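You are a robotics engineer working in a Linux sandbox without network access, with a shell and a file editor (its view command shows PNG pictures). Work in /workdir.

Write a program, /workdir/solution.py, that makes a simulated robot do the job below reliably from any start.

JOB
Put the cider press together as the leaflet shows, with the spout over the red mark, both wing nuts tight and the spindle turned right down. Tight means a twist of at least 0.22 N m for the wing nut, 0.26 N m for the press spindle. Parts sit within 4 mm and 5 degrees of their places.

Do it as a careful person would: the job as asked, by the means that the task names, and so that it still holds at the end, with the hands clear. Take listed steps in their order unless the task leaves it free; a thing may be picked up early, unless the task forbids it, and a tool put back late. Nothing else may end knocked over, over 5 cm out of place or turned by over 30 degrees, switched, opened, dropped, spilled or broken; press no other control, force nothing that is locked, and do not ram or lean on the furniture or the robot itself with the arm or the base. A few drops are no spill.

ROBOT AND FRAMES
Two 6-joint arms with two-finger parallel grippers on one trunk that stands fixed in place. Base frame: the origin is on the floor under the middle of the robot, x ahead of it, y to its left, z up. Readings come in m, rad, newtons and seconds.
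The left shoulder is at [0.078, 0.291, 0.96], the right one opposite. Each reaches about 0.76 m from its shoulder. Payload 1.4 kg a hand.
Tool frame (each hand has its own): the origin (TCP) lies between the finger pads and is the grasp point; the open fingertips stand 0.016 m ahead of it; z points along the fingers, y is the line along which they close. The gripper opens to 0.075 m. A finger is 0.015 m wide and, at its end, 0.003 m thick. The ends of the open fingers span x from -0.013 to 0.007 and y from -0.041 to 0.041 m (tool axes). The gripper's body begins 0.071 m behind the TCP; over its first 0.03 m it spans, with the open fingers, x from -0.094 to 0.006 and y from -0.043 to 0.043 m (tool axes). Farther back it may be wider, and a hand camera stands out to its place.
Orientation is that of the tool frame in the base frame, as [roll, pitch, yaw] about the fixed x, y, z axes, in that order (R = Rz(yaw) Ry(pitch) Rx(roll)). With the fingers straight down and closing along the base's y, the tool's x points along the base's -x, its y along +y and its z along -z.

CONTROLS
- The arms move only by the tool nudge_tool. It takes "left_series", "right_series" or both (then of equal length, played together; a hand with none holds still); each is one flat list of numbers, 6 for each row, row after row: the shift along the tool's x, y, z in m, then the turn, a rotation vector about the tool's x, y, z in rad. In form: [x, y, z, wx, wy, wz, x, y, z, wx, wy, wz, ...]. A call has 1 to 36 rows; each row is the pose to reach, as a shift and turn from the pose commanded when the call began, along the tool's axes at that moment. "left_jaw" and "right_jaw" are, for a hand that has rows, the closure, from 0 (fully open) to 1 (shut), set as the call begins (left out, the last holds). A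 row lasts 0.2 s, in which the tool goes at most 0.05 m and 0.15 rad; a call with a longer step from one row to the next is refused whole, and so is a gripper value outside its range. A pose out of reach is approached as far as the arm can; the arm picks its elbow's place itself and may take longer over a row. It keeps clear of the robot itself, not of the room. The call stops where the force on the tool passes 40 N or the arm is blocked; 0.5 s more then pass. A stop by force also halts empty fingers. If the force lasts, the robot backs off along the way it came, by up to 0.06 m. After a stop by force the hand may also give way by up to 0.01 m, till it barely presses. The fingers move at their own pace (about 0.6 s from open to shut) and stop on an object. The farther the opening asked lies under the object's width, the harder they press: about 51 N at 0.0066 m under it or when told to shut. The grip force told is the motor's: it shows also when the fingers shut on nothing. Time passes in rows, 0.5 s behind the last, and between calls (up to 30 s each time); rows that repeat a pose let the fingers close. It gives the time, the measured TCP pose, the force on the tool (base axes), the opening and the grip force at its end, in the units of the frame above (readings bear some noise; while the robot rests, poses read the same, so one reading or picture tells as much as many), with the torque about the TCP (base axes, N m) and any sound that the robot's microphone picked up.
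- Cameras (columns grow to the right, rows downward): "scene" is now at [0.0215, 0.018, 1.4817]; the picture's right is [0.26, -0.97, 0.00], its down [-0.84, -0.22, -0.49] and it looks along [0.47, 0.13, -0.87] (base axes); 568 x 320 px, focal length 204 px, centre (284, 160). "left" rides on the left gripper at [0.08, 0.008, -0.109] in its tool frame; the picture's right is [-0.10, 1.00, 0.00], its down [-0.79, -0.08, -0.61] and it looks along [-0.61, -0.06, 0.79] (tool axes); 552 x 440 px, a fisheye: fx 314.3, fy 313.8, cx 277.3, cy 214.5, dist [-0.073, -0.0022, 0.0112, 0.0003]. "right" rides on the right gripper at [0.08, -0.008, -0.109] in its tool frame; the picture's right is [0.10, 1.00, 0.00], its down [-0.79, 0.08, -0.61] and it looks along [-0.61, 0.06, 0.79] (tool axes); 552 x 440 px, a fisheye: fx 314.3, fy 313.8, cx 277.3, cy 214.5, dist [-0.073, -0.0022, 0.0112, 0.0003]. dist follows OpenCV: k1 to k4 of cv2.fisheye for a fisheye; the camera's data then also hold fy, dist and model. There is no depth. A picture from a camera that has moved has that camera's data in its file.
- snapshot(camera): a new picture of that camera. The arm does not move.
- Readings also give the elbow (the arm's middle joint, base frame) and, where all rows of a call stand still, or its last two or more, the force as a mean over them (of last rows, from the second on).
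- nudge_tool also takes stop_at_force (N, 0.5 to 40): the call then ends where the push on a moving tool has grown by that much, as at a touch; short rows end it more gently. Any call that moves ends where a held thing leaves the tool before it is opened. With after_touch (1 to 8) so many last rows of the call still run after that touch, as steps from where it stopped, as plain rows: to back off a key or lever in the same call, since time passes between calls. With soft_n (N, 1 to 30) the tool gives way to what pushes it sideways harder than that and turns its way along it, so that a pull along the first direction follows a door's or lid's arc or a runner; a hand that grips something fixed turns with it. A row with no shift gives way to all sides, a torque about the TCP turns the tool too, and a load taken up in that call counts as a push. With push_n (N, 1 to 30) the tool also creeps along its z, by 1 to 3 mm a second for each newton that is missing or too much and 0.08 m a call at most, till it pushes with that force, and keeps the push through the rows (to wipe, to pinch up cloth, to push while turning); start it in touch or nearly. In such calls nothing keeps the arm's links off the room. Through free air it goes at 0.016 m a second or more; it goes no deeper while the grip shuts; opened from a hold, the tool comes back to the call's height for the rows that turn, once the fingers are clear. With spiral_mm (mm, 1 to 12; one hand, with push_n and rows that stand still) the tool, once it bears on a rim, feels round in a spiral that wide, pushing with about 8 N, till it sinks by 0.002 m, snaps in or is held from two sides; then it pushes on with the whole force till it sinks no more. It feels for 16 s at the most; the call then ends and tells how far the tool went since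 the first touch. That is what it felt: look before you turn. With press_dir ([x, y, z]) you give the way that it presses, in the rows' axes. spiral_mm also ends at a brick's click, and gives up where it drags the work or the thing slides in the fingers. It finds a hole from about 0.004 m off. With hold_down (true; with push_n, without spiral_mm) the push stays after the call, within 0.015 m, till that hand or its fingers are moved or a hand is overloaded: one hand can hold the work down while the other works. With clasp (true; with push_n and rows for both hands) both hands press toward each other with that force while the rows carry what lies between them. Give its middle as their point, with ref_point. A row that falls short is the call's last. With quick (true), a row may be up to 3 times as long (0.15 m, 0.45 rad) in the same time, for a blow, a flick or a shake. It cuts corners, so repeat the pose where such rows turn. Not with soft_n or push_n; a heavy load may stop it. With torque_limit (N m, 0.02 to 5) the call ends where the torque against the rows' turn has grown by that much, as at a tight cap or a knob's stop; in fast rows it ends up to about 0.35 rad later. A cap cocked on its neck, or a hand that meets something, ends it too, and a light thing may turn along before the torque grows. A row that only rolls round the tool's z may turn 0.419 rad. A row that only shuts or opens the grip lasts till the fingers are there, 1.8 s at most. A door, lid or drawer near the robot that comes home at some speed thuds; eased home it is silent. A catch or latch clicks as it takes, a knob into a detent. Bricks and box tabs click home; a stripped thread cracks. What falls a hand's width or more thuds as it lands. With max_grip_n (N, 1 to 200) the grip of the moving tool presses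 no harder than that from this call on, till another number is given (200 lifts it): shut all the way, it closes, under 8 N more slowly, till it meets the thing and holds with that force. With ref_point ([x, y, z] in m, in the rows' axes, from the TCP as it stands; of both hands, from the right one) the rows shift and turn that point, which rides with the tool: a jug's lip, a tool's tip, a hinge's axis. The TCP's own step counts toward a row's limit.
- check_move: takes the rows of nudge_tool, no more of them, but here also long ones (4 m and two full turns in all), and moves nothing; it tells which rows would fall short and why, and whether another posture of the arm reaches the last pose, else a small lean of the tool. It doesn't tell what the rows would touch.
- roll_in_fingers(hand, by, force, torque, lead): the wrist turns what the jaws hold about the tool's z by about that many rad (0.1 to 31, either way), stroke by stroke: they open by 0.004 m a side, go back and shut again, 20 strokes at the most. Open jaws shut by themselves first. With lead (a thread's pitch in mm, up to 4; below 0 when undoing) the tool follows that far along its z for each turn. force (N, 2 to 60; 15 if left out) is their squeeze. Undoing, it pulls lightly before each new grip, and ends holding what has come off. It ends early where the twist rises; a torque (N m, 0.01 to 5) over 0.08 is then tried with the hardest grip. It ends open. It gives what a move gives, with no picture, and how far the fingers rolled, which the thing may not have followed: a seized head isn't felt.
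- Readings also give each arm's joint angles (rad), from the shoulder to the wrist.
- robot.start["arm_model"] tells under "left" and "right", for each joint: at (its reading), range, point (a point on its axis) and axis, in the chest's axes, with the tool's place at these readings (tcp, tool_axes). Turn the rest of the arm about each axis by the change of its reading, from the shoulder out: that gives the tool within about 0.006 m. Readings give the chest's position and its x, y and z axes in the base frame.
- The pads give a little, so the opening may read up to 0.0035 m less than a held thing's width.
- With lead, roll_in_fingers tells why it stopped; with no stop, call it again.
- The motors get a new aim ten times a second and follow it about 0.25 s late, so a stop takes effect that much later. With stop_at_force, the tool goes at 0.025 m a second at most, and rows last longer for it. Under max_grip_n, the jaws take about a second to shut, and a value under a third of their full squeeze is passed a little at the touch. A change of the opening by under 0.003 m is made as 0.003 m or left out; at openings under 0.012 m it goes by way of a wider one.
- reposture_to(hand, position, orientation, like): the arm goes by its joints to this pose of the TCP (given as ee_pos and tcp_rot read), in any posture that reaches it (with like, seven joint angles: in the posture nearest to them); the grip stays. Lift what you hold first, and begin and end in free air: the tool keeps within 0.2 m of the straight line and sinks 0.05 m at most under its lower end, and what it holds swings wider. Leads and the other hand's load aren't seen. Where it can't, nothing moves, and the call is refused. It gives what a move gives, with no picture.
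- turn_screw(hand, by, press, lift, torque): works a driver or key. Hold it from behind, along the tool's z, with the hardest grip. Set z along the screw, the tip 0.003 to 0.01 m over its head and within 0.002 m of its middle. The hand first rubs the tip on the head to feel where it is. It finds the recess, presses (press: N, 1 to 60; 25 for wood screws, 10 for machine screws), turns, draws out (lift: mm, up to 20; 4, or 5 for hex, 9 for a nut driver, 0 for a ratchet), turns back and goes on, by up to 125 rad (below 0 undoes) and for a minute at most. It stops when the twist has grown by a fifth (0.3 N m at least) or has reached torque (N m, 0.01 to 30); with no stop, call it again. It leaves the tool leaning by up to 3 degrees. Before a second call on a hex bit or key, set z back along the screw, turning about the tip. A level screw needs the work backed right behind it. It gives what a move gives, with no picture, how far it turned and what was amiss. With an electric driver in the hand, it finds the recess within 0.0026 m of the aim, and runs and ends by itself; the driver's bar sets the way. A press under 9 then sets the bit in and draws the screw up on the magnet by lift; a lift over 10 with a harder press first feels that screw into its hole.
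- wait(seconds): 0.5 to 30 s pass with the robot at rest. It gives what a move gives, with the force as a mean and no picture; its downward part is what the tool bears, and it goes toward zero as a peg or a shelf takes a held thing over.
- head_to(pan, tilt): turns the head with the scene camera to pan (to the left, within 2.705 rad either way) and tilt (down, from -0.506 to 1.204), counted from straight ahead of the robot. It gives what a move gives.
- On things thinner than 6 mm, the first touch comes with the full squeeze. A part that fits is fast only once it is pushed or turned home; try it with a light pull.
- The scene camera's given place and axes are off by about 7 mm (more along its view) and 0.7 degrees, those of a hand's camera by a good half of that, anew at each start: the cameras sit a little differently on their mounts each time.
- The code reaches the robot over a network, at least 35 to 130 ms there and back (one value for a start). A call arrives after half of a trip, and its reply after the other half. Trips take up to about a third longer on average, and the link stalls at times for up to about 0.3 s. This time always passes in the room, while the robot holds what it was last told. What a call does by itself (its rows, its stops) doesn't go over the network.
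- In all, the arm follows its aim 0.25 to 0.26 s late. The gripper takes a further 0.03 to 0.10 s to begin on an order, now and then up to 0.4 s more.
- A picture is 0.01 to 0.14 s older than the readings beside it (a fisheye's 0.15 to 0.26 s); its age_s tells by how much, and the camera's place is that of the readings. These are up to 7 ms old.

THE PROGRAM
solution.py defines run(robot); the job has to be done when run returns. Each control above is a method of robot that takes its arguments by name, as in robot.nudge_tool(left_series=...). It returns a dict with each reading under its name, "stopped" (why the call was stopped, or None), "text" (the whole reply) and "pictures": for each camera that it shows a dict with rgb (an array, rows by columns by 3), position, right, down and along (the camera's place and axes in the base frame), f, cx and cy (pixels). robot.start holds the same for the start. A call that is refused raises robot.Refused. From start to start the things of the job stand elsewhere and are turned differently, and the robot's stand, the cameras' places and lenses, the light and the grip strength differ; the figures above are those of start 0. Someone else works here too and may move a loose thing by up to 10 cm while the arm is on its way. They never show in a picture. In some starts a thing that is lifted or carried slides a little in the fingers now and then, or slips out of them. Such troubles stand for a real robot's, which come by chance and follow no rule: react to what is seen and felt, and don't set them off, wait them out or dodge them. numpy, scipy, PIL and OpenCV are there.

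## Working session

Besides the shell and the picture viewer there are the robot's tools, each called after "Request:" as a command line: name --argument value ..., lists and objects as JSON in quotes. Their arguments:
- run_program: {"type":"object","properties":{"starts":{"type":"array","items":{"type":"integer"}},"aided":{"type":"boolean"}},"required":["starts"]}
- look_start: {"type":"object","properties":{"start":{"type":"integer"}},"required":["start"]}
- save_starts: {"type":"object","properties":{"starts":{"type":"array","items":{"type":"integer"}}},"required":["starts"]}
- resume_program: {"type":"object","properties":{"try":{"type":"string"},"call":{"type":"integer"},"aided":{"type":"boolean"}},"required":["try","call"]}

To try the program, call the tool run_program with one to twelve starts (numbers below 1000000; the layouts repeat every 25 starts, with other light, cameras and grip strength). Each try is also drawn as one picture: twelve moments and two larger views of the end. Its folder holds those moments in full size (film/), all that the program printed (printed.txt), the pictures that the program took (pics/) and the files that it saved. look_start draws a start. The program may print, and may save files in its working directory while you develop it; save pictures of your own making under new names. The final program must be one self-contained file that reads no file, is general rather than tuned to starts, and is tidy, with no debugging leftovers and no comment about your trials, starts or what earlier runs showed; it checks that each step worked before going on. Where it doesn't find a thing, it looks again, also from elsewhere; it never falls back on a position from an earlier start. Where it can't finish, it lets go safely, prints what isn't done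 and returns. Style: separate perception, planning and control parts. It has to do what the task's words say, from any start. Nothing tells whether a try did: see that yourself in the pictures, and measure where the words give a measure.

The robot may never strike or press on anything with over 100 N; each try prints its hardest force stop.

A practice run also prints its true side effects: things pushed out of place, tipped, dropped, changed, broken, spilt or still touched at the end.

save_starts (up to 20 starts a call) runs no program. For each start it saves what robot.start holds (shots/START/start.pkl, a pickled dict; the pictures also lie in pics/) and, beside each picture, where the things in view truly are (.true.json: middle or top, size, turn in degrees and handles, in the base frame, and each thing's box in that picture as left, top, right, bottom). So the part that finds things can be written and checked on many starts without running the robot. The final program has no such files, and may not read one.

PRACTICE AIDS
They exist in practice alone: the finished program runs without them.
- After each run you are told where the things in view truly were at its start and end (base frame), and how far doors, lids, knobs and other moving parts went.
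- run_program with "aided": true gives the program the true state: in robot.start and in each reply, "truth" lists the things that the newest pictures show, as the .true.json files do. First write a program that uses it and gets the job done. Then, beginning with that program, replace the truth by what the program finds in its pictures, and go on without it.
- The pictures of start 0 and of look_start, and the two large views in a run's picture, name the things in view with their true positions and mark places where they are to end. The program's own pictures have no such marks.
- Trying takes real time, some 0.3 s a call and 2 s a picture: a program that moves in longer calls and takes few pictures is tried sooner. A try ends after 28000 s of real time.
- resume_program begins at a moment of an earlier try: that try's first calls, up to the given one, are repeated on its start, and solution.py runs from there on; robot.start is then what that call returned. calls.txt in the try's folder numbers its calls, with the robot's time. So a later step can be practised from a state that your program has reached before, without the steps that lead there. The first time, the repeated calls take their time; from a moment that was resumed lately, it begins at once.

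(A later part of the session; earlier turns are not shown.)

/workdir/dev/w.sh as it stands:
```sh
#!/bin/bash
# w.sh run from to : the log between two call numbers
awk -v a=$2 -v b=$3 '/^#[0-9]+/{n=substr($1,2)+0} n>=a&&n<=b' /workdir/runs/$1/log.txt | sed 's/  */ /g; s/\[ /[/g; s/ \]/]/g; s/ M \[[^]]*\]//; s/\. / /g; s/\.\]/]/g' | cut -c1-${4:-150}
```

```bash
cd /workdir && dev/w.sh 038_start244 700 745 170; echo; dev/w.sh 038_start251 280 315 170
```

```text
#701 1372s r n6 [4.5 -9.7 24.6] [-0.3 0.8 0.3] F [-7 -4 0] w 12.7 
#702 1373s r n4 [0.9 -2 6.1] [-0.2 0.1 0.2] F [1 0 2] w 12.7 
#703 1374s r n2 [0.1 1.1 -1.5] [0.2 0 -0.3] F [6 2 0] w 12.7 
#704 1376s r n1 [0 0 0] [0 0 0] {'jaw': 0.6} F [1 0 2] w 29.6 
#705 1377s r n6 [-0.8 0.7 -40.7] [-0.3 0 0.1] F [0 1 -3] w 29.8 
 see#706 fra0.64 pan0.52 bas0.59 bea0.80 boa0.70 boa0.41 blo0.71 spi0.62(2.5mm,9.0) pad0.41 0.6s
> let_go spindle [40.5 -194.3 6.2] yaw -60 tilt 83.0 TRUE [-30 -234 7] yaw 119 tilt 84 
> transfer spindle l w14 lean 23 final True 
#707 1383s r n18 [378.7 -180.1 -378.4] [31.5 -23.5 80.3] {'jaw': 0.0} F [2 -3 2] w 75.0 
#708 1389s l n22 [367.2 -425.5 185] [4.7 -10.2 14.6] {'jaw': 0.6} F [1 0 2] w 30.2 
 see#709 fra0.57 lea0.90 pan0.58 bas0.55 res0.89 boa0.71 boa0.78 blo0.81 spi0.65(1.1mm,1.3) 0.7s
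#710 1391s l n4 [1.5 -1.1 22.1] [-0.8 0.1 1.1] F [-5 5 1] w 30.2 
#711 1392s l n5 [0.3 -1.3 20] [0.1 0.1 0.3] F [-5 4 2] w 30.2 
 see#712 fra0.64 lea0.94 pan0.62 bas0.53 spi0.59 0.5s
#713 1396s l n1 [0 0 0] [0 0 0] {'max_grip_n': 5, 'jaw': 1.0} F [-2 2 1] w 13.3 
#714 1397s l n1 [0 0 0] [0 0 0] {'max_grip_n': 200, 'jaw': 1.0} F [-1 0 0] w 12.8 
#715 1399s l n6 [-10.7 -0.2 -27.2] [0.1 0.1 0.2] F [1 -1 -5] w 12.8 
 see#716 fra0.56 lea0.93 pan0.56 bas0.57 boa0.73 boa0.74 blo0.60 spi*0.58(3.0mm,4.5) 0.4s
#717 1406s l n24 [-186.5 192.3 -152.2] [26.4 78 -73.3] F [1 1 0] w 12.8 
 see#718 fra0.65 lea0.92 bea0.83 res0.85 spi*0.65(2.7mm,0.7) nut0.72 nut0.74 0.6s
#719 1408s l n4 [-5.6 -0.1 4.1] [-0.2 1.6 0.2] F [0 0 0] w 12.8 
#720 1409s l n3 [0.7 0.6 -0.1] [-0 0.5 -0] F [-4 -3 -1] w 12.8 
#721 1410s l n2 [0.7 0.2 -0.4] [0 0 -0] F [-4 -2 -1] w 12.8 
 see#722 fra0.74 lea0.92 bea0.83 res0.81 spi*0.63(0.7mm,0.2) nut0.67 nut0.73 0.3s
#723 1411s l n2 [1.1 0.1 0.2] [-0.2 0.1 0] F [-2 0 -4] w 12.8 
 see#724 fra0.77 lea0.92 bea0.85 res0.83 spi*0.65(0.7mm,0.2) nut0.67 nut0.73 0.2s
#725 1412s l n2 [0.8 0.2 0.2] [-0.3 0.1 0.1] F [-3 -2 -2] w 12.8 
 see#726 fra0.68 lea0.93 bea0.84 res0.82 spi*0.63(0.1mm,0.1) nut0.68 nut0.74 0.4s
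> line_up [-0.6 0.8 203.1] yaw 0 tilt 0.4 
#727 1415s l n6 [-8.4 -0.6 4] [-0.1 -0.2 -0.1] F [0 1 2] w 12.7 
 see#728 fra0.72 lea0.93 bea0.85 res0.83 spi*0.61(1.8mm,2.1) nut0.68 nut0.72 0.4s
> enters True [-0.1 -1.7 198] yaw 0 tilt 2.7 
#729 1416s l n4 [-1.1 0.4 0.7] [-0.1 -2.2 -0.1] F [-1 -1 -3] w 12.6 stopped in row 3 (left hand): the force on the tool passed i ['stops so far: 1, the hardest at 40 N']
#730 1417s l n1 [0 0 0] [0 0 0] {'jaw': 0.6} F [0 1 -2] w 29.6 ['stops so far: 1, the hardest at 40 N']
#731 1419s l n6 [4 0.2 -40] [0.1 0.3 -0.1] F [-3 -5 0] w 29.6 ['stops so far: 1, the hardest at 40 N']
> stroke l w26 lean 45 run 110 
#732 1425s l n24 [41.6 13.4 23.8] [-16.8 -92.4 92.6] {'jaw': 0.44} F [3 -2 2] w 41.6 ['stops so far: 1, the hardest at 40 N']
 see#733 fra0.94 lea0.77 bea0.80 res0.87 blo0.86 spi0.55 nut0.59 0.3s
> see_screw [-0.7 0.3 195.8] yaw -2 tilt 0.2 TRUE [-1 1 195] yaw 179 tilt 0 
#734 1427s l n5 [13.4 0.1 16.3] [0.9 -0.2 1.2] F [4 -3 2] w 41.6 ['stops so far: 1, the hardest at 40 N']
#735 1428s l n2 [-0.4 -0.3 -0.7] [0.1 0.1 -0.2] F [-4 1 -3] w 41.6 ['stops so far: 1, the hardest at 40 N']
#736 1429s l n1 [0 0 0] [0 0 0] {'jaw': 1.0} F [-2 2 -1] w 25.0 ['stops so far: 1, the hardest at 40 N']
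#737 1434s l n18 [-3.5 1.9 0.3] [78.1 0.2 75] {'torque_limit': 0.17} F [-6 -1 1] w 24.8 ['stops so far: 1, the hardest at 40 N']
> twist 108 of 108 limit 0.17 firm False 
#738 1435s l n1 [0 0 0] [0 0 0] {'jaw': 0.44} F [-4 0 -2] w 41.8 ['stops so far: 1, the hardest at 40 N']
#739 1436s l n4 [-15 -0.9 -14.3] [0 -0.2 -0.1] F [-4 -1 -2] w 41.8 ['stops so far: 1, the hardest at 40 N']
> stroke l w26 lean 35 run 130 
#740 1442s l n23 [-2 -2.3 3.4] [-86.8 4.6 -99.7] {'jaw': 0.44} F [-1 1 1] w 41.8 ['stops so far: 1, the hardest at 40 N']
 see#741 fra0.73 lea0.79 bas0.61 bea0.86 res0.89 blo0.71 spi0.61 pad0.46(1.6mm,0.1) nut0.62 0.4s
> see_screw [-0.6 0 194.5] yaw -107 tilt 0.3 TRUE [-1 1 194] yaw 74 tilt 0 
#742 1444s l n5 [10.8 -0.7 17.5] [-1.2 -0.2 -1.5] F [0 0 2] w 41.8 ['stops so far: 1, the hardest at 40 N']
#743 1445s l n1 [0 0 0] [0 0 0] {'jaw': 1.0} F [-4 2 0] w 24.7 ['stops so far: 1, the hardest at 40 N']
#744 1451s l n21 [-0.8 3.3 5] [74.3 1 104.5] {'torque_limit': 0.17} F [1 0 5] w 24.7 ['stops so far: 1, the hardest at 40 N']
> twist 127 of 128 limit 0.17 firm False 
#745 1452s l n1 [0 0 0] [0 0 0] {'jaw': 0.44} F [-3 -1 -1] w 41.8 ['stops so far: 1, the hardest at 40 N']

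#280 472s r n1 [0 0 0] [0 0 0] {'max_grip_n': 200, 'jaw': 1.0} F [-2 -1 2] w 38.9 
#281 474s r n6 [-19 -1.1 -23.2] [0.1 -0.4 -0] F [1 0 -4] w 38.9 
 see#282 fra0.78 lea0.94 pan0.70 bas0.56 res0.87 blo0.81 spi0.49 nut*0.61(0.8mm,0.4) 0.4s
#283 479s r n18 [-158.1 285 -128.7] [-20.3 -0.9 -25.2] F [4 4 2] w 38.9 
 see#284 fra0.70 lea0.98(2.2mm,0.1) pan0.66 bas0.52 bea0.75 res0.94 boa0.59 boa0.63 blo0.71 pad0.71 nut*0.62(2.1mm,0.9) 1.8s
#285 483s r n5 [9.6 -2 8.8] [-0.2 1.3 0.3] F [-5 -6 -4] w 38.9 
#286 484s r n2 [0 0.7 0.9] [-0.1 0.1 -0.1] F [-2 -1 1] w 38.9 
#287 485s r n2 [-0.1 0.4 0.8] [-0.1 0.1 -0.1] F [-6 -5 -3] w 38.9 
 see#288 fra0.65 lea0.98 pan0.64 bas0.51 bea0.80 res0.95 boa0.58 boa0.66 blo0.71 spi0.36 pad0.76 nut*0.63(1.0mm,0.2) 0.4s
#289 487s r n2 [0.4 1.1 -0.5] [-0 0.2 -0] F [3 3 2] w 38.9 
#290 488s r n2 [0.1 -0.1 -0.6] [0.1 0.1 0.1] F [2 2 2] w 38.9 
 see#291 fra0.67 lea0.98 pan0.65 bas0.50 bea0.80 res0.94 boa0.60 boa0.64 blo0.70 spi0.35 pad0.69 nut*0.64(1.0mm,0.2) 0.5s
#292 489s r n2 [-0.4 1.1 -0.7] [-0 0.1 -0.1] F [-4 -5 -2] w 38.9 
 see#293 fra0.67 lea0.98 pan0.64 bas0.52 bea0.80 res0.94 boa0.62 boa0.66 blo0.69 spi0.47 pad0.72 nut*0.64(0.5mm,0.1) 0.5s
> line_up [102.5 0.3 211.2] yaw -120 tilt 0.1 
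#294 491s r n4 [4.4 0.8 5.4] [-0.1 -0 -0] F [4 3 8] w 38.9 
 see#295 fra0.67 lea0.98 pan0.65 bas0.51 bea0.80 res0.93 boa0.63 boa0.63 blo0.71 spi0.52 pad0.76 nut*0.65(2.9mm,6.3) 0.6s
#296 493s r n2 [1.8 0.1 -1.4] [0 0 0] F [6 6 7] w 38.9 
 see#297 fra0.65 lea0.98 pan0.65 bas0.50 bea0.81 res0.94 boa0.60 boa0.64 blo0.72 spi0.42 pad0.65 nut*0.67(0.5mm,0.1) 0.5s
#298 495s r n2 [1.7 0.1 -1.3] [0 0 0] F [5 4 6] w 38.9 
 see#299 fra0.66 lea0.98 pan0.65 bas0.49 bea0.81 res0.94 boa0.59 boa0.66 blo0.71 spi0.43 pad0.69 nut*0.65(0.5mm,0.1) 0.4s
> centred False [99.7 1.2 208.9] yaw -120 tilt 7.4 
#300 498s r n7 [-14.7 -1.3 -13.6] [0.2 -1 -0.1] F [-3 -3 -2] w 38.9 
 see#301 fra0.64 lea0.98 pan0.66 bas0.51 bea0.78 res0.95 boa0.52 boa0.68 blo0.72 spi0.45 pad0.77 nut*0.65(0.7mm,0.2) 0.8s
#302 500s r n5 [-0.4 1.4 0.2] [7.7 7.3 12.6] F [6 4 4] w 38.9 
 see#303 fra0.57 lea0.94 pan0.64 bas0.53 bea0.81 res0.89 boa0.63 boa0.56 blo0.77 spi0.49 pad0.78 nut*0.63(1.5mm,0.3) 0.7s
#304 503s r n5 [6.3 2.1 12.4] [0.1 0.2 0] F [7 10 6] w 38.9 
#305 504s r n2 [-1.7 -0.6 -0.3] [0.1 -0.2 0.2] F [-4 -4 -3] w 38.9 
 see#306 fra0.65 lea0.96 pan0.68 bas0.56 bea0.76 res0.89 boa0.67 boa0.64 blo0.77 spi0.51 pad0.79 nut*0.60(1.4mm,0.3) 0.5s
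#307 506s r n2 [-1.6 -0.7 0.2] [0.2 -0.3 0.1] F [6 6 2] w 38.9 
#308 506s r n2 [0 0.6 -1] [-0.3 -0 0.1] F [6 8 3] w 38.9 
#309 508s r n2 [1.2 0.2 0.1] [-0.1 0.2 0] F [7 8 3] w 38.9 
 see#310 fra0.64 lea0.95 pan0.64 bas0.54 bea0.73 res0.89 boa0.61 boa0.67 blo0.75 spi0.52 pad0.78 nut*0.55(1.3mm,0.3) 0.4s
#311 509s r n2 [-0.6 0.9 -1.6] [-0.2 -0.2 -0] F [-2 -4 -4] w 38.9 
#312 510s r n2 [-0 0.3 -0.7] [-0.1 -0 0] F [-3 -4 -2] w 38.9 
#313 511s r n2 [1.1 -0.6 0.9] [0.2 0.1 -0.1] F [5 5 1] w 38.9 
 see#314 fra0.61 lea0.94 pan0.65 bas0.55 bea0.77 res0.89 boa0.60 boa0.65 blo0.76 spi0.52 pad0.81 nut*0.56(1.8mm,0.4) 0.4s
#315 513s r n3 [-1.1 -1.7 -0.4] [0.3 -0.4 0.1] F [5 8 3] w 38.9 
```

```bash
cd /workdir && dev/w.sh 038_start266 760 830 150 | grep -v "^#.* n2 " | cut -c1-140; grep -E "^> (let_go|enters|straighten|transfer)" runs/038_start243/log.txt | head -24 | cut -c1-130
```

```text
#760 1454s l n16 [51.5 109.3 33.4] [-24.9 -39.8 68.7] {'jaw': 0.44} F [1 -1 2] w 41.9 
 see#761 fra0.50 lea0.72 pan0.63 bas0.51 res0.86 boa0.71 blo0.84 spi0.61 0.6s
#762 1456s l n4 [-0.5 0.7 21.2] [-0.4 -0.4 -0] F [-7 4 1] w 41.9 
#763 1458s l n5 [-1.9 -1.2 20.5] [0.1 -0.3 -0.1] F [-3 2 2] w 41.9 
 see#764 fra0.55 lea0.79 pan0.63 bas0.40 res0.87 spi0.52 0.5s
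#766 1462s l n1 [0 0 0] [0 0 0] {'max_grip_n': 5, 'jaw': 1.0} F [2 -2 1] w 25.7 
#767 1463s l n1 [0 0 0] [0 0 0] {'max_grip_n': 200, 'jaw': 1.0} F [-7 4 -1] w 25.1 
#768 1465s l n6 [-13.4 1.1 -24.1] [-0.4 0.1 0.2] F [0 -1 -5] w 25.1 
 see#769 fra0.60 lea0.74 pan0.62 bas0.43 res0.87 spi*0.55(1.1mm,0.7) 0.4s
#770 1470s l n17 [-79.5 201 -166.3] [-0.8 0.3 -2.3] F [6 -2 1] w 25.1 
 see#771 fra0.80 lea0.76 bas0.68 bea0.87 res0.95 boa0.84 boa0.80 blo0.77 spi*0.58(0.8mm,0.3) pad0.60 nut0.72 nut0.74 0.7s
#772 1472s l n5 [5.8 -0.7 11.3] [0.4 0.5 0.1] F [6 -3 1] w 25.1 
 see#775 fra0.80 lea0.78 bas0.68 bea0.84 boa0.75 boa0.82 blo0.80 spi*0.58(0.6mm,0.2) pad0.46 nut0.66 nut0.71 0.4s
> line_up [-0.4 -1.3 203.5] yaw 105 tilt 0.1 
#776 1477s l n6 [4.3 -0.3 8.4] [-0 0 0.1] F [2 -1 10] w 25.1 
 see#777 fra0.80 lea0.70 bas0.68 bea0.84 boa0.77 boa0.84 blo0.79 spi*0.57(1.2mm,0.2) pad0.44 nut0.61 nut0.70 0.5s
> enters False [-0.5 -0.3 200.2] yaw 105 tilt 0.4 
#778 1479s l n7 [-9.5 0.5 -17.6] [0.2 -0.4 0.2] F [-2 1 -5] w 25.1 
 see#779 fra0.81 lea0.76 bas0.70 bea0.86 res0.91 boa0.82 boa0.82 blo0.77 spi*0.57(0.8mm,0.2) pad0.65 nut0.71 nut0.74 0.7s
 see#781 fra0.81 lea0.75 bas0.67 bea0.86 res0.91 boa0.74 boa0.81 blo0.76 spi*0.57(0.9mm,0.6) pad0.59 nut0.70 nut0.74 0.7s
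#782 1484s l n5 [5.7 0.5 9.5] [0 -0.5 -0.1] F [6 -2 2] w 25.1 
 see#785 fra0.81 lea0.78 bas0.74 bea0.86 boa0.80 boa0.81 blo0.75 spi*0.58(0.2mm,0.1) pad0.53 nut0.64 nut0.72 0.4s
 see#787 fra0.81 lea0.81 bas0.68 bea0.85 boa0.75 boa0.81 blo0.76 spi*0.58(0.3mm,0.1) pad0.55 nut0.64 nut0.72 0.4s
> line_up [-1 -1.3 203.6] yaw 105 tilt 0.2 
#788 1490s l n6 [4.4 0 8.2] [-0 0.1 -0] F [3 -1 9] w 25.1 
 see#789 fra0.81 lea0.75 bas0.70 bea0.83 res0.81 boa0.77 boa0.83 blo0.76 spi*0.55(1.5mm,0.5) pad0.60 nut0.62 nut0.71 0.4s
> enters False [-1 0.5 200.2] yaw 105 tilt 1.2 
#790 1492s l n6 [-10.1 0.4 -17.1] [0.2 -0.6 -0.1] F [4 -1 0] w 25.1 
 see#791 fra0.76 lea0.77 bas0.71 bea0.83 res0.86 boa0.85 blo0.80 spi*0.55(0.4mm,0.1) pad0.61 nut0.68 nut0.73 0.7s
 see#793 fra0.80 lea0.80 bas0.72 bea0.87 res0.89 boa0.90 boa0.80 blo0.82 spi*0.57(1.4mm,0.6) pad0.53 nut0.72 nut0.73 0.8s
#794 1496s l n5 [6.9 -0.1 10.6] [-0.2 -0.4 -0.1] F [6 -2 1] w 25.1 
 see#797 fra0.79 lea0.83 bas0.67 bea0.85 boa0.77 boa0.82 blo0.75 spi*0.57(1.1mm,0.3) pad0.60 nut0.61 nut0.72 0.4s
 see#799 fra0.81 lea0.79 bas0.71 bea0.85 boa0.77 boa0.83 blo0.78 spi*0.57(0.3mm,0.1) pad0.55 nut0.66 nut0.72 0.4s
> line_up [-0 -1 203.2] yaw 105 tilt 0.3 
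#800 1502s l n6 [4.3 -0.3 8] [0.2 0.1 0.1] F [3 -1 8] w 25.1 
 see#801 fra0.83 lea0.81 bas0.71 bea0.83 res0.82 boa0.79 boa0.82 blo0.82 spi*0.57(1.7mm,0.5) pad0.58 nut0.60 nut0.70 0.5s
> enters False [0.6 -0 200.2] yaw 105 tilt 1.0 
#802 1505s l n6 [-10.2 1.1 -17] [0 -0.5 -0.2] F [-4 2 -5] w 25.1 
 see#803 fra0.78 lea0.84 bas0.68 bea0.83 res0.80 boa0.82 blo0.83 spi*0.56(0.1mm,0.1) pad0.66 nut0.70 nut0.72 0.6s
 see#805 fra0.77 lea0.82 bas0.68 bea0.85 res0.90 boa0.85 boa0.80 blo0.81 spi*0.59(0.8mm,0.4) pad0.54 nut0.69 nut0.76 0.7s
#806 1509s l n5 [5.3 -0 11.2] [0 -0.2 0.1] F [-1 0 -2] w 25.1 
 see#809 fra0.82 lea0.87 bas0.70 bea0.86 boa0.81 boa0.83 blo0.73 spi*0.57(0.4mm,0.1) pad0.51 nut0.64 nut0.72 0.4s
> line_up [-1.2 0.8 202.9] yaw 105 tilt 0.3 
#810 1513s l n5 [4.9 -0.3 7.3] [0 0.2 -0] F [4 -1 1] w 25.1 
 see#811 fra0.80 lea0.85 bas0.69 bea0.84 res0.84 boa0.73 boa0.83 blo0.75 spi*0.56(0.8mm,0.4) pad0.52 nut0.57 nut0.72 0.5s
> enters True [-1.5 2.7 195.6] yaw 105 tilt 0.9 
#813 1521s l n18 [-0.7 0.3 1.7] [46 -0.2 77.5] {'torque_limit': 0.17} F [-8 -3 -4] w 25.1 
> twist 90 of 90 limit 0.17 firm False 
#814 1523s l n1 [0 0 0] [0 0 0] {'jaw': 0.44} F [-6 -1 -2] w 42.2 
#815 1524s l n6 [-2.6 -1.7 -41.6] [0.2 -0.7 -0.3] F [-6 0 -4] w 42.2 
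> stroke l w26 lean 45 run 40 
#816 1527s l n10 [-11.2 -5.9 10.5] [-17.8 -13.2 -24] {'jaw': 0.44} F [6 1 3] w 42.2 
 see#817 fra0.81 lea0.64 bea0.80 res0.88 spi0.57 nut0.54 0.3s
> see_screw [-0.6 -0.6 195.3] yaw 15 tilt 0.1 TRUE [0 -1 194] yaw -166 tilt 0 
#818 1529s l n5 [14.3 -0.4 14.7] [0.1 0.2 0.2] F [4 0 2] w 42.2 
#819 1530s l n1 [0 0 0] [0 0 0] {'jaw': 1.0} F [-3 2 0] w 24.8 
#820 1533s l n8 [-0.2 3.1 1.2] [26.8 0.4 26.9] {'torque_limit': 0.17} F [-5 -1 0] w 24.8 
> twist 37 of 38 limit 0.17 firm False 
#821 1534s l n1 [0 0 0] [0 0 0] {'jaw': 0.44} F [0 0 0] w 41.6 
#822 1536s l n4 [-15.5 -0.6 -16.2] [-1 -0.2 -0.9] F [0 0 0] w 41.6 
> stroke l w26 lean 35 run 130 
#823 1541s l n22 [-4.8 -1.4 3.8] [-85.1 4.3 -99.8] {'jaw': 0.44} F [5 -2 4] w 41.6 
 see#824 fra0.76 lea0.86 bas0.68 bea0.90 res0.93 blo0.71 spi0.61 pad0.51(1.7mm,0.5) nut0.79 nut0.64 0.4s
> see_screw [-0.6 -0.7 194.7] yaw -24 tilt 0.1 TRUE [0 -1 194] yaw 157 tilt 0 
#825 1543s l n5 [11.7 0.9 16.6] [0.6 -0.1 0.9] F [5 -3 2] w 41.6 
#826 1544s l n1 [0 0 0] [0 0 0] {'jaw': 1.0} F [7 -4 4] w 24.8 
#827 1549s l n21 [-1.9 3.9 7.2] [74.3 1.4 105.3] {'torque_limit': 0.17} F [-7 -1 0] w 24.8 
> twist 128 of 128 limit 0.17 firm False 
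#828 1550s l n1 [0 0 0] [0 0 0] {'jaw': 0.44} F [0 0 0] w 41.9 
#829 1552s l n4 [-12.7 -0.7 -18.6] [-0.3 0.1 -0.4] F [-6 0 -4] w 41.9 
> stroke l w26 lean 35 run 50 
#830 1555s l n11 [-0.9 -3.3 2.5] [-27.9 -0.5 -40.3] {'jaw': 0.44} F [5 1 4] w 41.9 
 see#831 fra0.76 lea0.71 bas0.74 bea0.84 res0.89 blo0.63 spi0.63 pad0.55 nut0.55 nut0.78 0.5s
> see_screw [-0.7 -0.7 192.9] yaw -151 tilt 0.1 TRUE [0 -1 192] yaw 29 tilt 0 
> transfer pan l w3 lean 23 final True 
> enters True [-0.2 -2.9 28.2] yaw -0 tilt 0.5 
> let_go pan [ 1.   1.  26.9] yaw -1 tilt 0.2 TRUE [ 0  3 26] yaw 0 tilt 0 
> transfer basket l w7 lean 23 final True 
> enters True [-0.4  1.  33.6] yaw 144 tilt 0.2 
> let_go basket [ 0.2  0.4 30.1] yaw 144 tilt 0.1 TRUE [ 0  0 30] yaw 44 tilt 0 
> straighten basket True [ 0.2  0.4 30.1] yaw 144 tilt 0.1 TRUE [ 0  0 30] yaw 44 tilt 0 
> transfer board r w12 lean 30 final True 
> enters True [ -1.8  -1.1 111.7] yaw 0 tilt 0.7 
> let_go board [ -1.9  -0.6 102.2] yaw 1 tilt 0.0 TRUE [ -1   0 102] yaw 0 tilt 0 
> straighten basket True [-1.8 -0.5 29.9] yaw 144 tilt 0.2 TRUE [ 0  0 30] yaw 44 tilt 0 
> transfer board l w12 lean 0 final False (2s)
> let_go board [-251.5  -23.7   -0.1] yaw -22 tilt 0.1 TRUE [-251  -22    0] yaw -22 tilt 0 
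> transfer board l w12 lean 23 final True 
> enters False [ -2.3  -0.7 115. ] yaw -179 tilt 0.4 
> enters False [ -4.6  -0.4 113.9] yaw 180 tilt 1.0 
> enters False [ -3.2  -1.1 116.5] yaw -179 tilt 1.0 
> enters False [  0.4   1.2 116.3] yaw -180 tilt 0.7 
> let_go board [-219.9  -27.9    0.2] yaw -178 tilt 0.2 TRUE [-219  -28    0] yaw -178 tilt 0 
> transfer board l w12 lean 22 final True 
> enters True [ -2.   -1.2 113.7] yaw 180 tilt 0.1 
> let_go board [  1.2  -0.1 102.4] yaw 180 tilt 0.1 TRUE [  1   0 102] yaw 179 tilt 0 
> straighten basket True [-0.1 -0.3 30. ] yaw 144 tilt 0.1 TRUE [ 0  0 30] yaw 44 tilt 0 
> straighten board True [ -0.9  -0.6 102.3] yaw 0 tilt 0.2 TRUE [  1   0 102] yaw 179 tilt 0 
```

```bash
cd /workdir && cat dev/v6.py; python dev/v6.py 036; python dev/v6.py 034
```

```text
exec(open('/workdir/dev/lib.py').read())
for r in sys.argv[1:]:
  for d in sorted(glob.glob('/workdir/runs/'+r+'_start*')):
    run=os.path.basename(d); out=[]
    for n in (10,9):
        if not os.path.exists(f'{d}/state/fit{n}.pkl'): continue
        W=state(run,f'fit{n}')
        out.append(' '.join(f"{b.kind[:3]} {norm((inv(W['frame'].pose)@b.pose)[:2,3])*1e3:.1f}"+(f"/{wrap(yaw_of(inv(W['frame'].pose)@b.pose),np.pi)/DEG:.0f}" if b.kind in('pan','board','block') else '') for b in W.parts()[:6] if n==9 or b.kind in ('block','pad')))
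    print(run[:3],run[9:],' -> '.join(out))
036 220 blo 1.5/-2 pad 2.1 -> pan 0.3/-1 bas 0.2 boa 2.7/-0 boa 1.6/-1 blo 1.4/1 pad 1.9
036 221 blo 0.1/-2 pad 1.5 -> pan 2.4/-1 bas 1.1 boa 2.4/-0 boa 1.2/-0 blo 1.1/3 pad 0.3
036 223 blo 1.9/-2 pad 3.1 -> pan 0.8/0 bas 0.5 boa 1.5/0 boa 1.3/0 blo 1.1/2 pad 2.2
036 224 blo 1.9/-2 pad 2.4 -> pan 2.5/1 bas 0.2 boa 1.4/0 boa 0.1/-0 blo 1.8/1 pad 2.3
036 226 blo 2.3/-2 pad 2.1 -> pan 1.0/-0 bas 0.9 boa 0.3/-1 boa 1.9/-0 blo 2.6/2 pad 3.0
036 234 blo 2.1/-2 pad 1.5 -> pan 0.9/0 bas 0.8 boa 2.9/0 boa 0.6/0 blo 2.5/2 pad 2.1
036 235 blo 0.5/-2 pad 1.6 -> pan 0.6/-0 bas 1.3 boa 2.2/-1 boa 1.0/-0 blo 0.2/2 pad 0.8
036 236 blo 2.1/-2 pad 3.7 -> pan 2.6/-1 bas 0.9 boa 2.3/-1 boa 0.1/0 blo 2.0/3 pad 3.5
036 241 blo 0.8/-2 pad 1.2 -> pan 1.7/-0 bas 0.4 boa 1.3/-2 boa 2.1/-0 blo 0.1/2 pad 1.1
036 242 blo 1.7/-2 pad 1.9 -> pan 0.4/-1 bas 1.0 boa 1.9/-1 boa 2.1/-1 blo 1.1/1 pad 2.2
034 202 blo 1.2/-2 pad 1.6 -> pan 1.9/-0 bas 1.4 boa 20.9/-0 boa 2.1/-2 blo 1.4/2 pad 1.7
034 203 blo 0.6/-2 pad 0.7 -> pan 0.6/-1 bas 1.1 boa 1.8/1 boa 2.3/1 blo 1.0/-0 pad 2.0
034 207 blo 1.9/-2 pad 2.0
034 209 blo 1.0/-2 pad 0.3 -> pan 1.3/0 bas 1.1 boa 1.2/-0 boa 2.1/-0 blo 1.0/1 pad 2.7
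034 211 blo 2.3/-3 pad 1.9 -> pan 1.6/-0 bas 0.7 boa 1.3/-1 boa 0.8/-1 blo 0.9/2 pad 2.2
034 212 blo 0.4/-3 pad 1.3 -> pan 2.0/-0 bas 0.1 boa 2.6/-0 boa 1.5/-0 blo 0.9/2 pad 0.7
034 213 blo 1.7/-3 pad 1.5 -> pan 1.5/1 bas 1.9 boa 2.6/1 boa 2.0/-0 blo 0.9/1 pad 1.4
034 217 blo 0.9/-2 pad 1.0 -> pan 1.6/-1 bas 0.3 boa 1.8/1 boa 0.7/1 blo 0.9/2 pad 0.8
034 218 blo 1.1/-2 pad 0.6 -> pan 2.1/1 bas 1.0 boa 1.1/-0 boa 0.5/-2 blo 1.0/-2 pad 2.1
034 219 blo 1.8/-2 pad 1.6 -> pan 0.6/-0 bas 0.9 boa 1.6/0 boa 1.4/-1 blo 2.3/2 pad 1.8
```

```bash
cd /workdir && cat build.sh && wc -l src/* && grep -n "def seat" -A70 src/50_job.py
```

```text
#!/bin/bash
# ./build.sh [extra files appended]  -> solution.py
cd /workdir; cat src/[0-9]*.py "$@" > solution.py; python3 -m py_compile solution.py
   237 src/00_geometry.py
   385 src/10_models.py
   632 src/20_perception.py
   586 src/30_planning.py
   138 src/40_control.py
   508 src/50_job.py
  2486 total
248:    def seat(self, hand, body):
249-        """Brings the held body into the press. Tells whether the hand gets it there as it holds it."""
250-        frame, finish = self.world["frame"], self.start_screw if body.kind in THREADS else self.set_down
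251-        for attempt in range(4):
252-            poses, entry = seats(self.world, body)
253-            index = self.planner.best_place(body, self.grasp, poses, entry + HOVER)
254-            if index is None:
255-                break
256-
257-            def goal():
258-                return seats(self.world, body)[0][index]
259-
260-            self.go(hand, shift(z=entry + HOVER) @ goal() @ inv(body.pose))
261-            self.world.slide(body, 0.0005, 0.015)
262-            self.look(hand, body, frame)
263-            aside = 0.0008 * bool(attempt) * apply(turn(EZ, 2.1 * attempt), EX)
264-            self.line_up(hand, body, goal, entry + 0.003, aside)
265-            if (entry < 0.004 or self.enters(hand, body, goal, entry, aside)) and finish(hand, body, goal):
266-                return True
267-            hand.glide(shift(z=HOVER) @ hand.tool, 0.005)
268-            self.world.jostle(0.001)
269-            self.look(hand, body, frame)
270-        return False
271-
272-    def set_aside(self, hand, body, spot=None):
273-        """Lays the held body on the table, at the given spot if the hand gets it there."""
274-        spot = self.planner.resting_place(body, self.grasp, spot)
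275-        self.go(hand, shift(z=LIFT) @ spot @ inv(body.pose))
276-        self.look(hand, body, least=0)
277-        hand.glide(shift(z=0.004) @ spot @ inv(body.pose), 0.008)
278-        hand.slide(shift(z=-0.0015) @ spot @ inv(body.pose), 0.005)
279-        self.let_go(hand, body, spot)
280-        body.sure &= not propped(body.kind, spot)
281-
282-    def let_go(self, hand, body, rest, base=None):
283-        """Lets go of the body, and looks whether it has come to rest as it should or lies askew."""
284-        world, left = self.world, self.world.place_of(body)
285-        world.put(body, left)
286-        hand.relax()
287-        self.release(hand)
288-        world.jostle(0.0007 if base else 0.0)
289-        picture = self.picture(hand)
290-        world.lay(body, shift(*(left - rest)[:2, 3]) @ rest, resting(0.0015, 0.03, 0.0005, 0.005), base)
291-        world.doubt(hand.side, picture, body, [0.003, 0.003, 0.003, 0.1, 0.1, 0.05])
292-        for other in world.parts() if base else ():
293-            if other.fitted and other.kind in STACK:
294-                world.doubt(hand.side, picture, other, resting(0.002, 0.002 / other.shape.radius))
295-        body.fitted = base is not None
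296-        self.look(hand, *([base] if base else []), body, picture=picture)
297-
298-    def shift_home(self, hand, body, move):
299-        """Slides a part of the stack, with what lies on it, into its seat."""
300-        world, frame, above = self.world, self.world["frame"], STACK[STACK.index(body.kind) + 1:]
301-        riders = {other: inv(body.pose) @ other.pose for other in world.parts() if other.fitted and other.kind in above}
302-        home = inv(frame.pose) @ move.goal
303-        self.grab(hand, body, move.grasp)
304-        try:
305-            for _ in range(5):
306-                self.bring(hand, body, shift(z=0.0005) @ frame.pose @ home, 0.001)
307-                for other, T in riders.items():
308-                    world.put(other, world.place_of(body) @ T, resting(0.002, 0.04, 0.001, 0.01), frame)
309-                self.look(hand)
310-                if norm((world.place_of(body) - frame.pose @ home)[:2, 3]) < 0.0009:
311-                    break
312-        finally:
313-            self.let_go(hand, body, frame.pose @ home, frame)
314-
315-    def strays(self, body, distance, angle=0.058, creep=CREEP / 2):
316-        """Whether the body lies farther than that from its seat, or too high, tilted or turned."""
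317-        miss = to_twist(inv(nearest_seat(self.world, body, creep)) @ body.pose)
318-        return norm(miss[:2]) > distance or miss[2] > max(distance, 0.002) or max(norm(miss[3:5]), abs(miss[5])) > angle
```

```bash
cd /workdir; ls; ls old
```

```text
__pycache__
build.sh
cache
dev
old
par.sh
pics
runs
shots
solution.py
src
start0
tools_list.py
view
src_021
src_022
src_027
src_029
src_030
src_031
src_034
src_036
src_037
src_038
```

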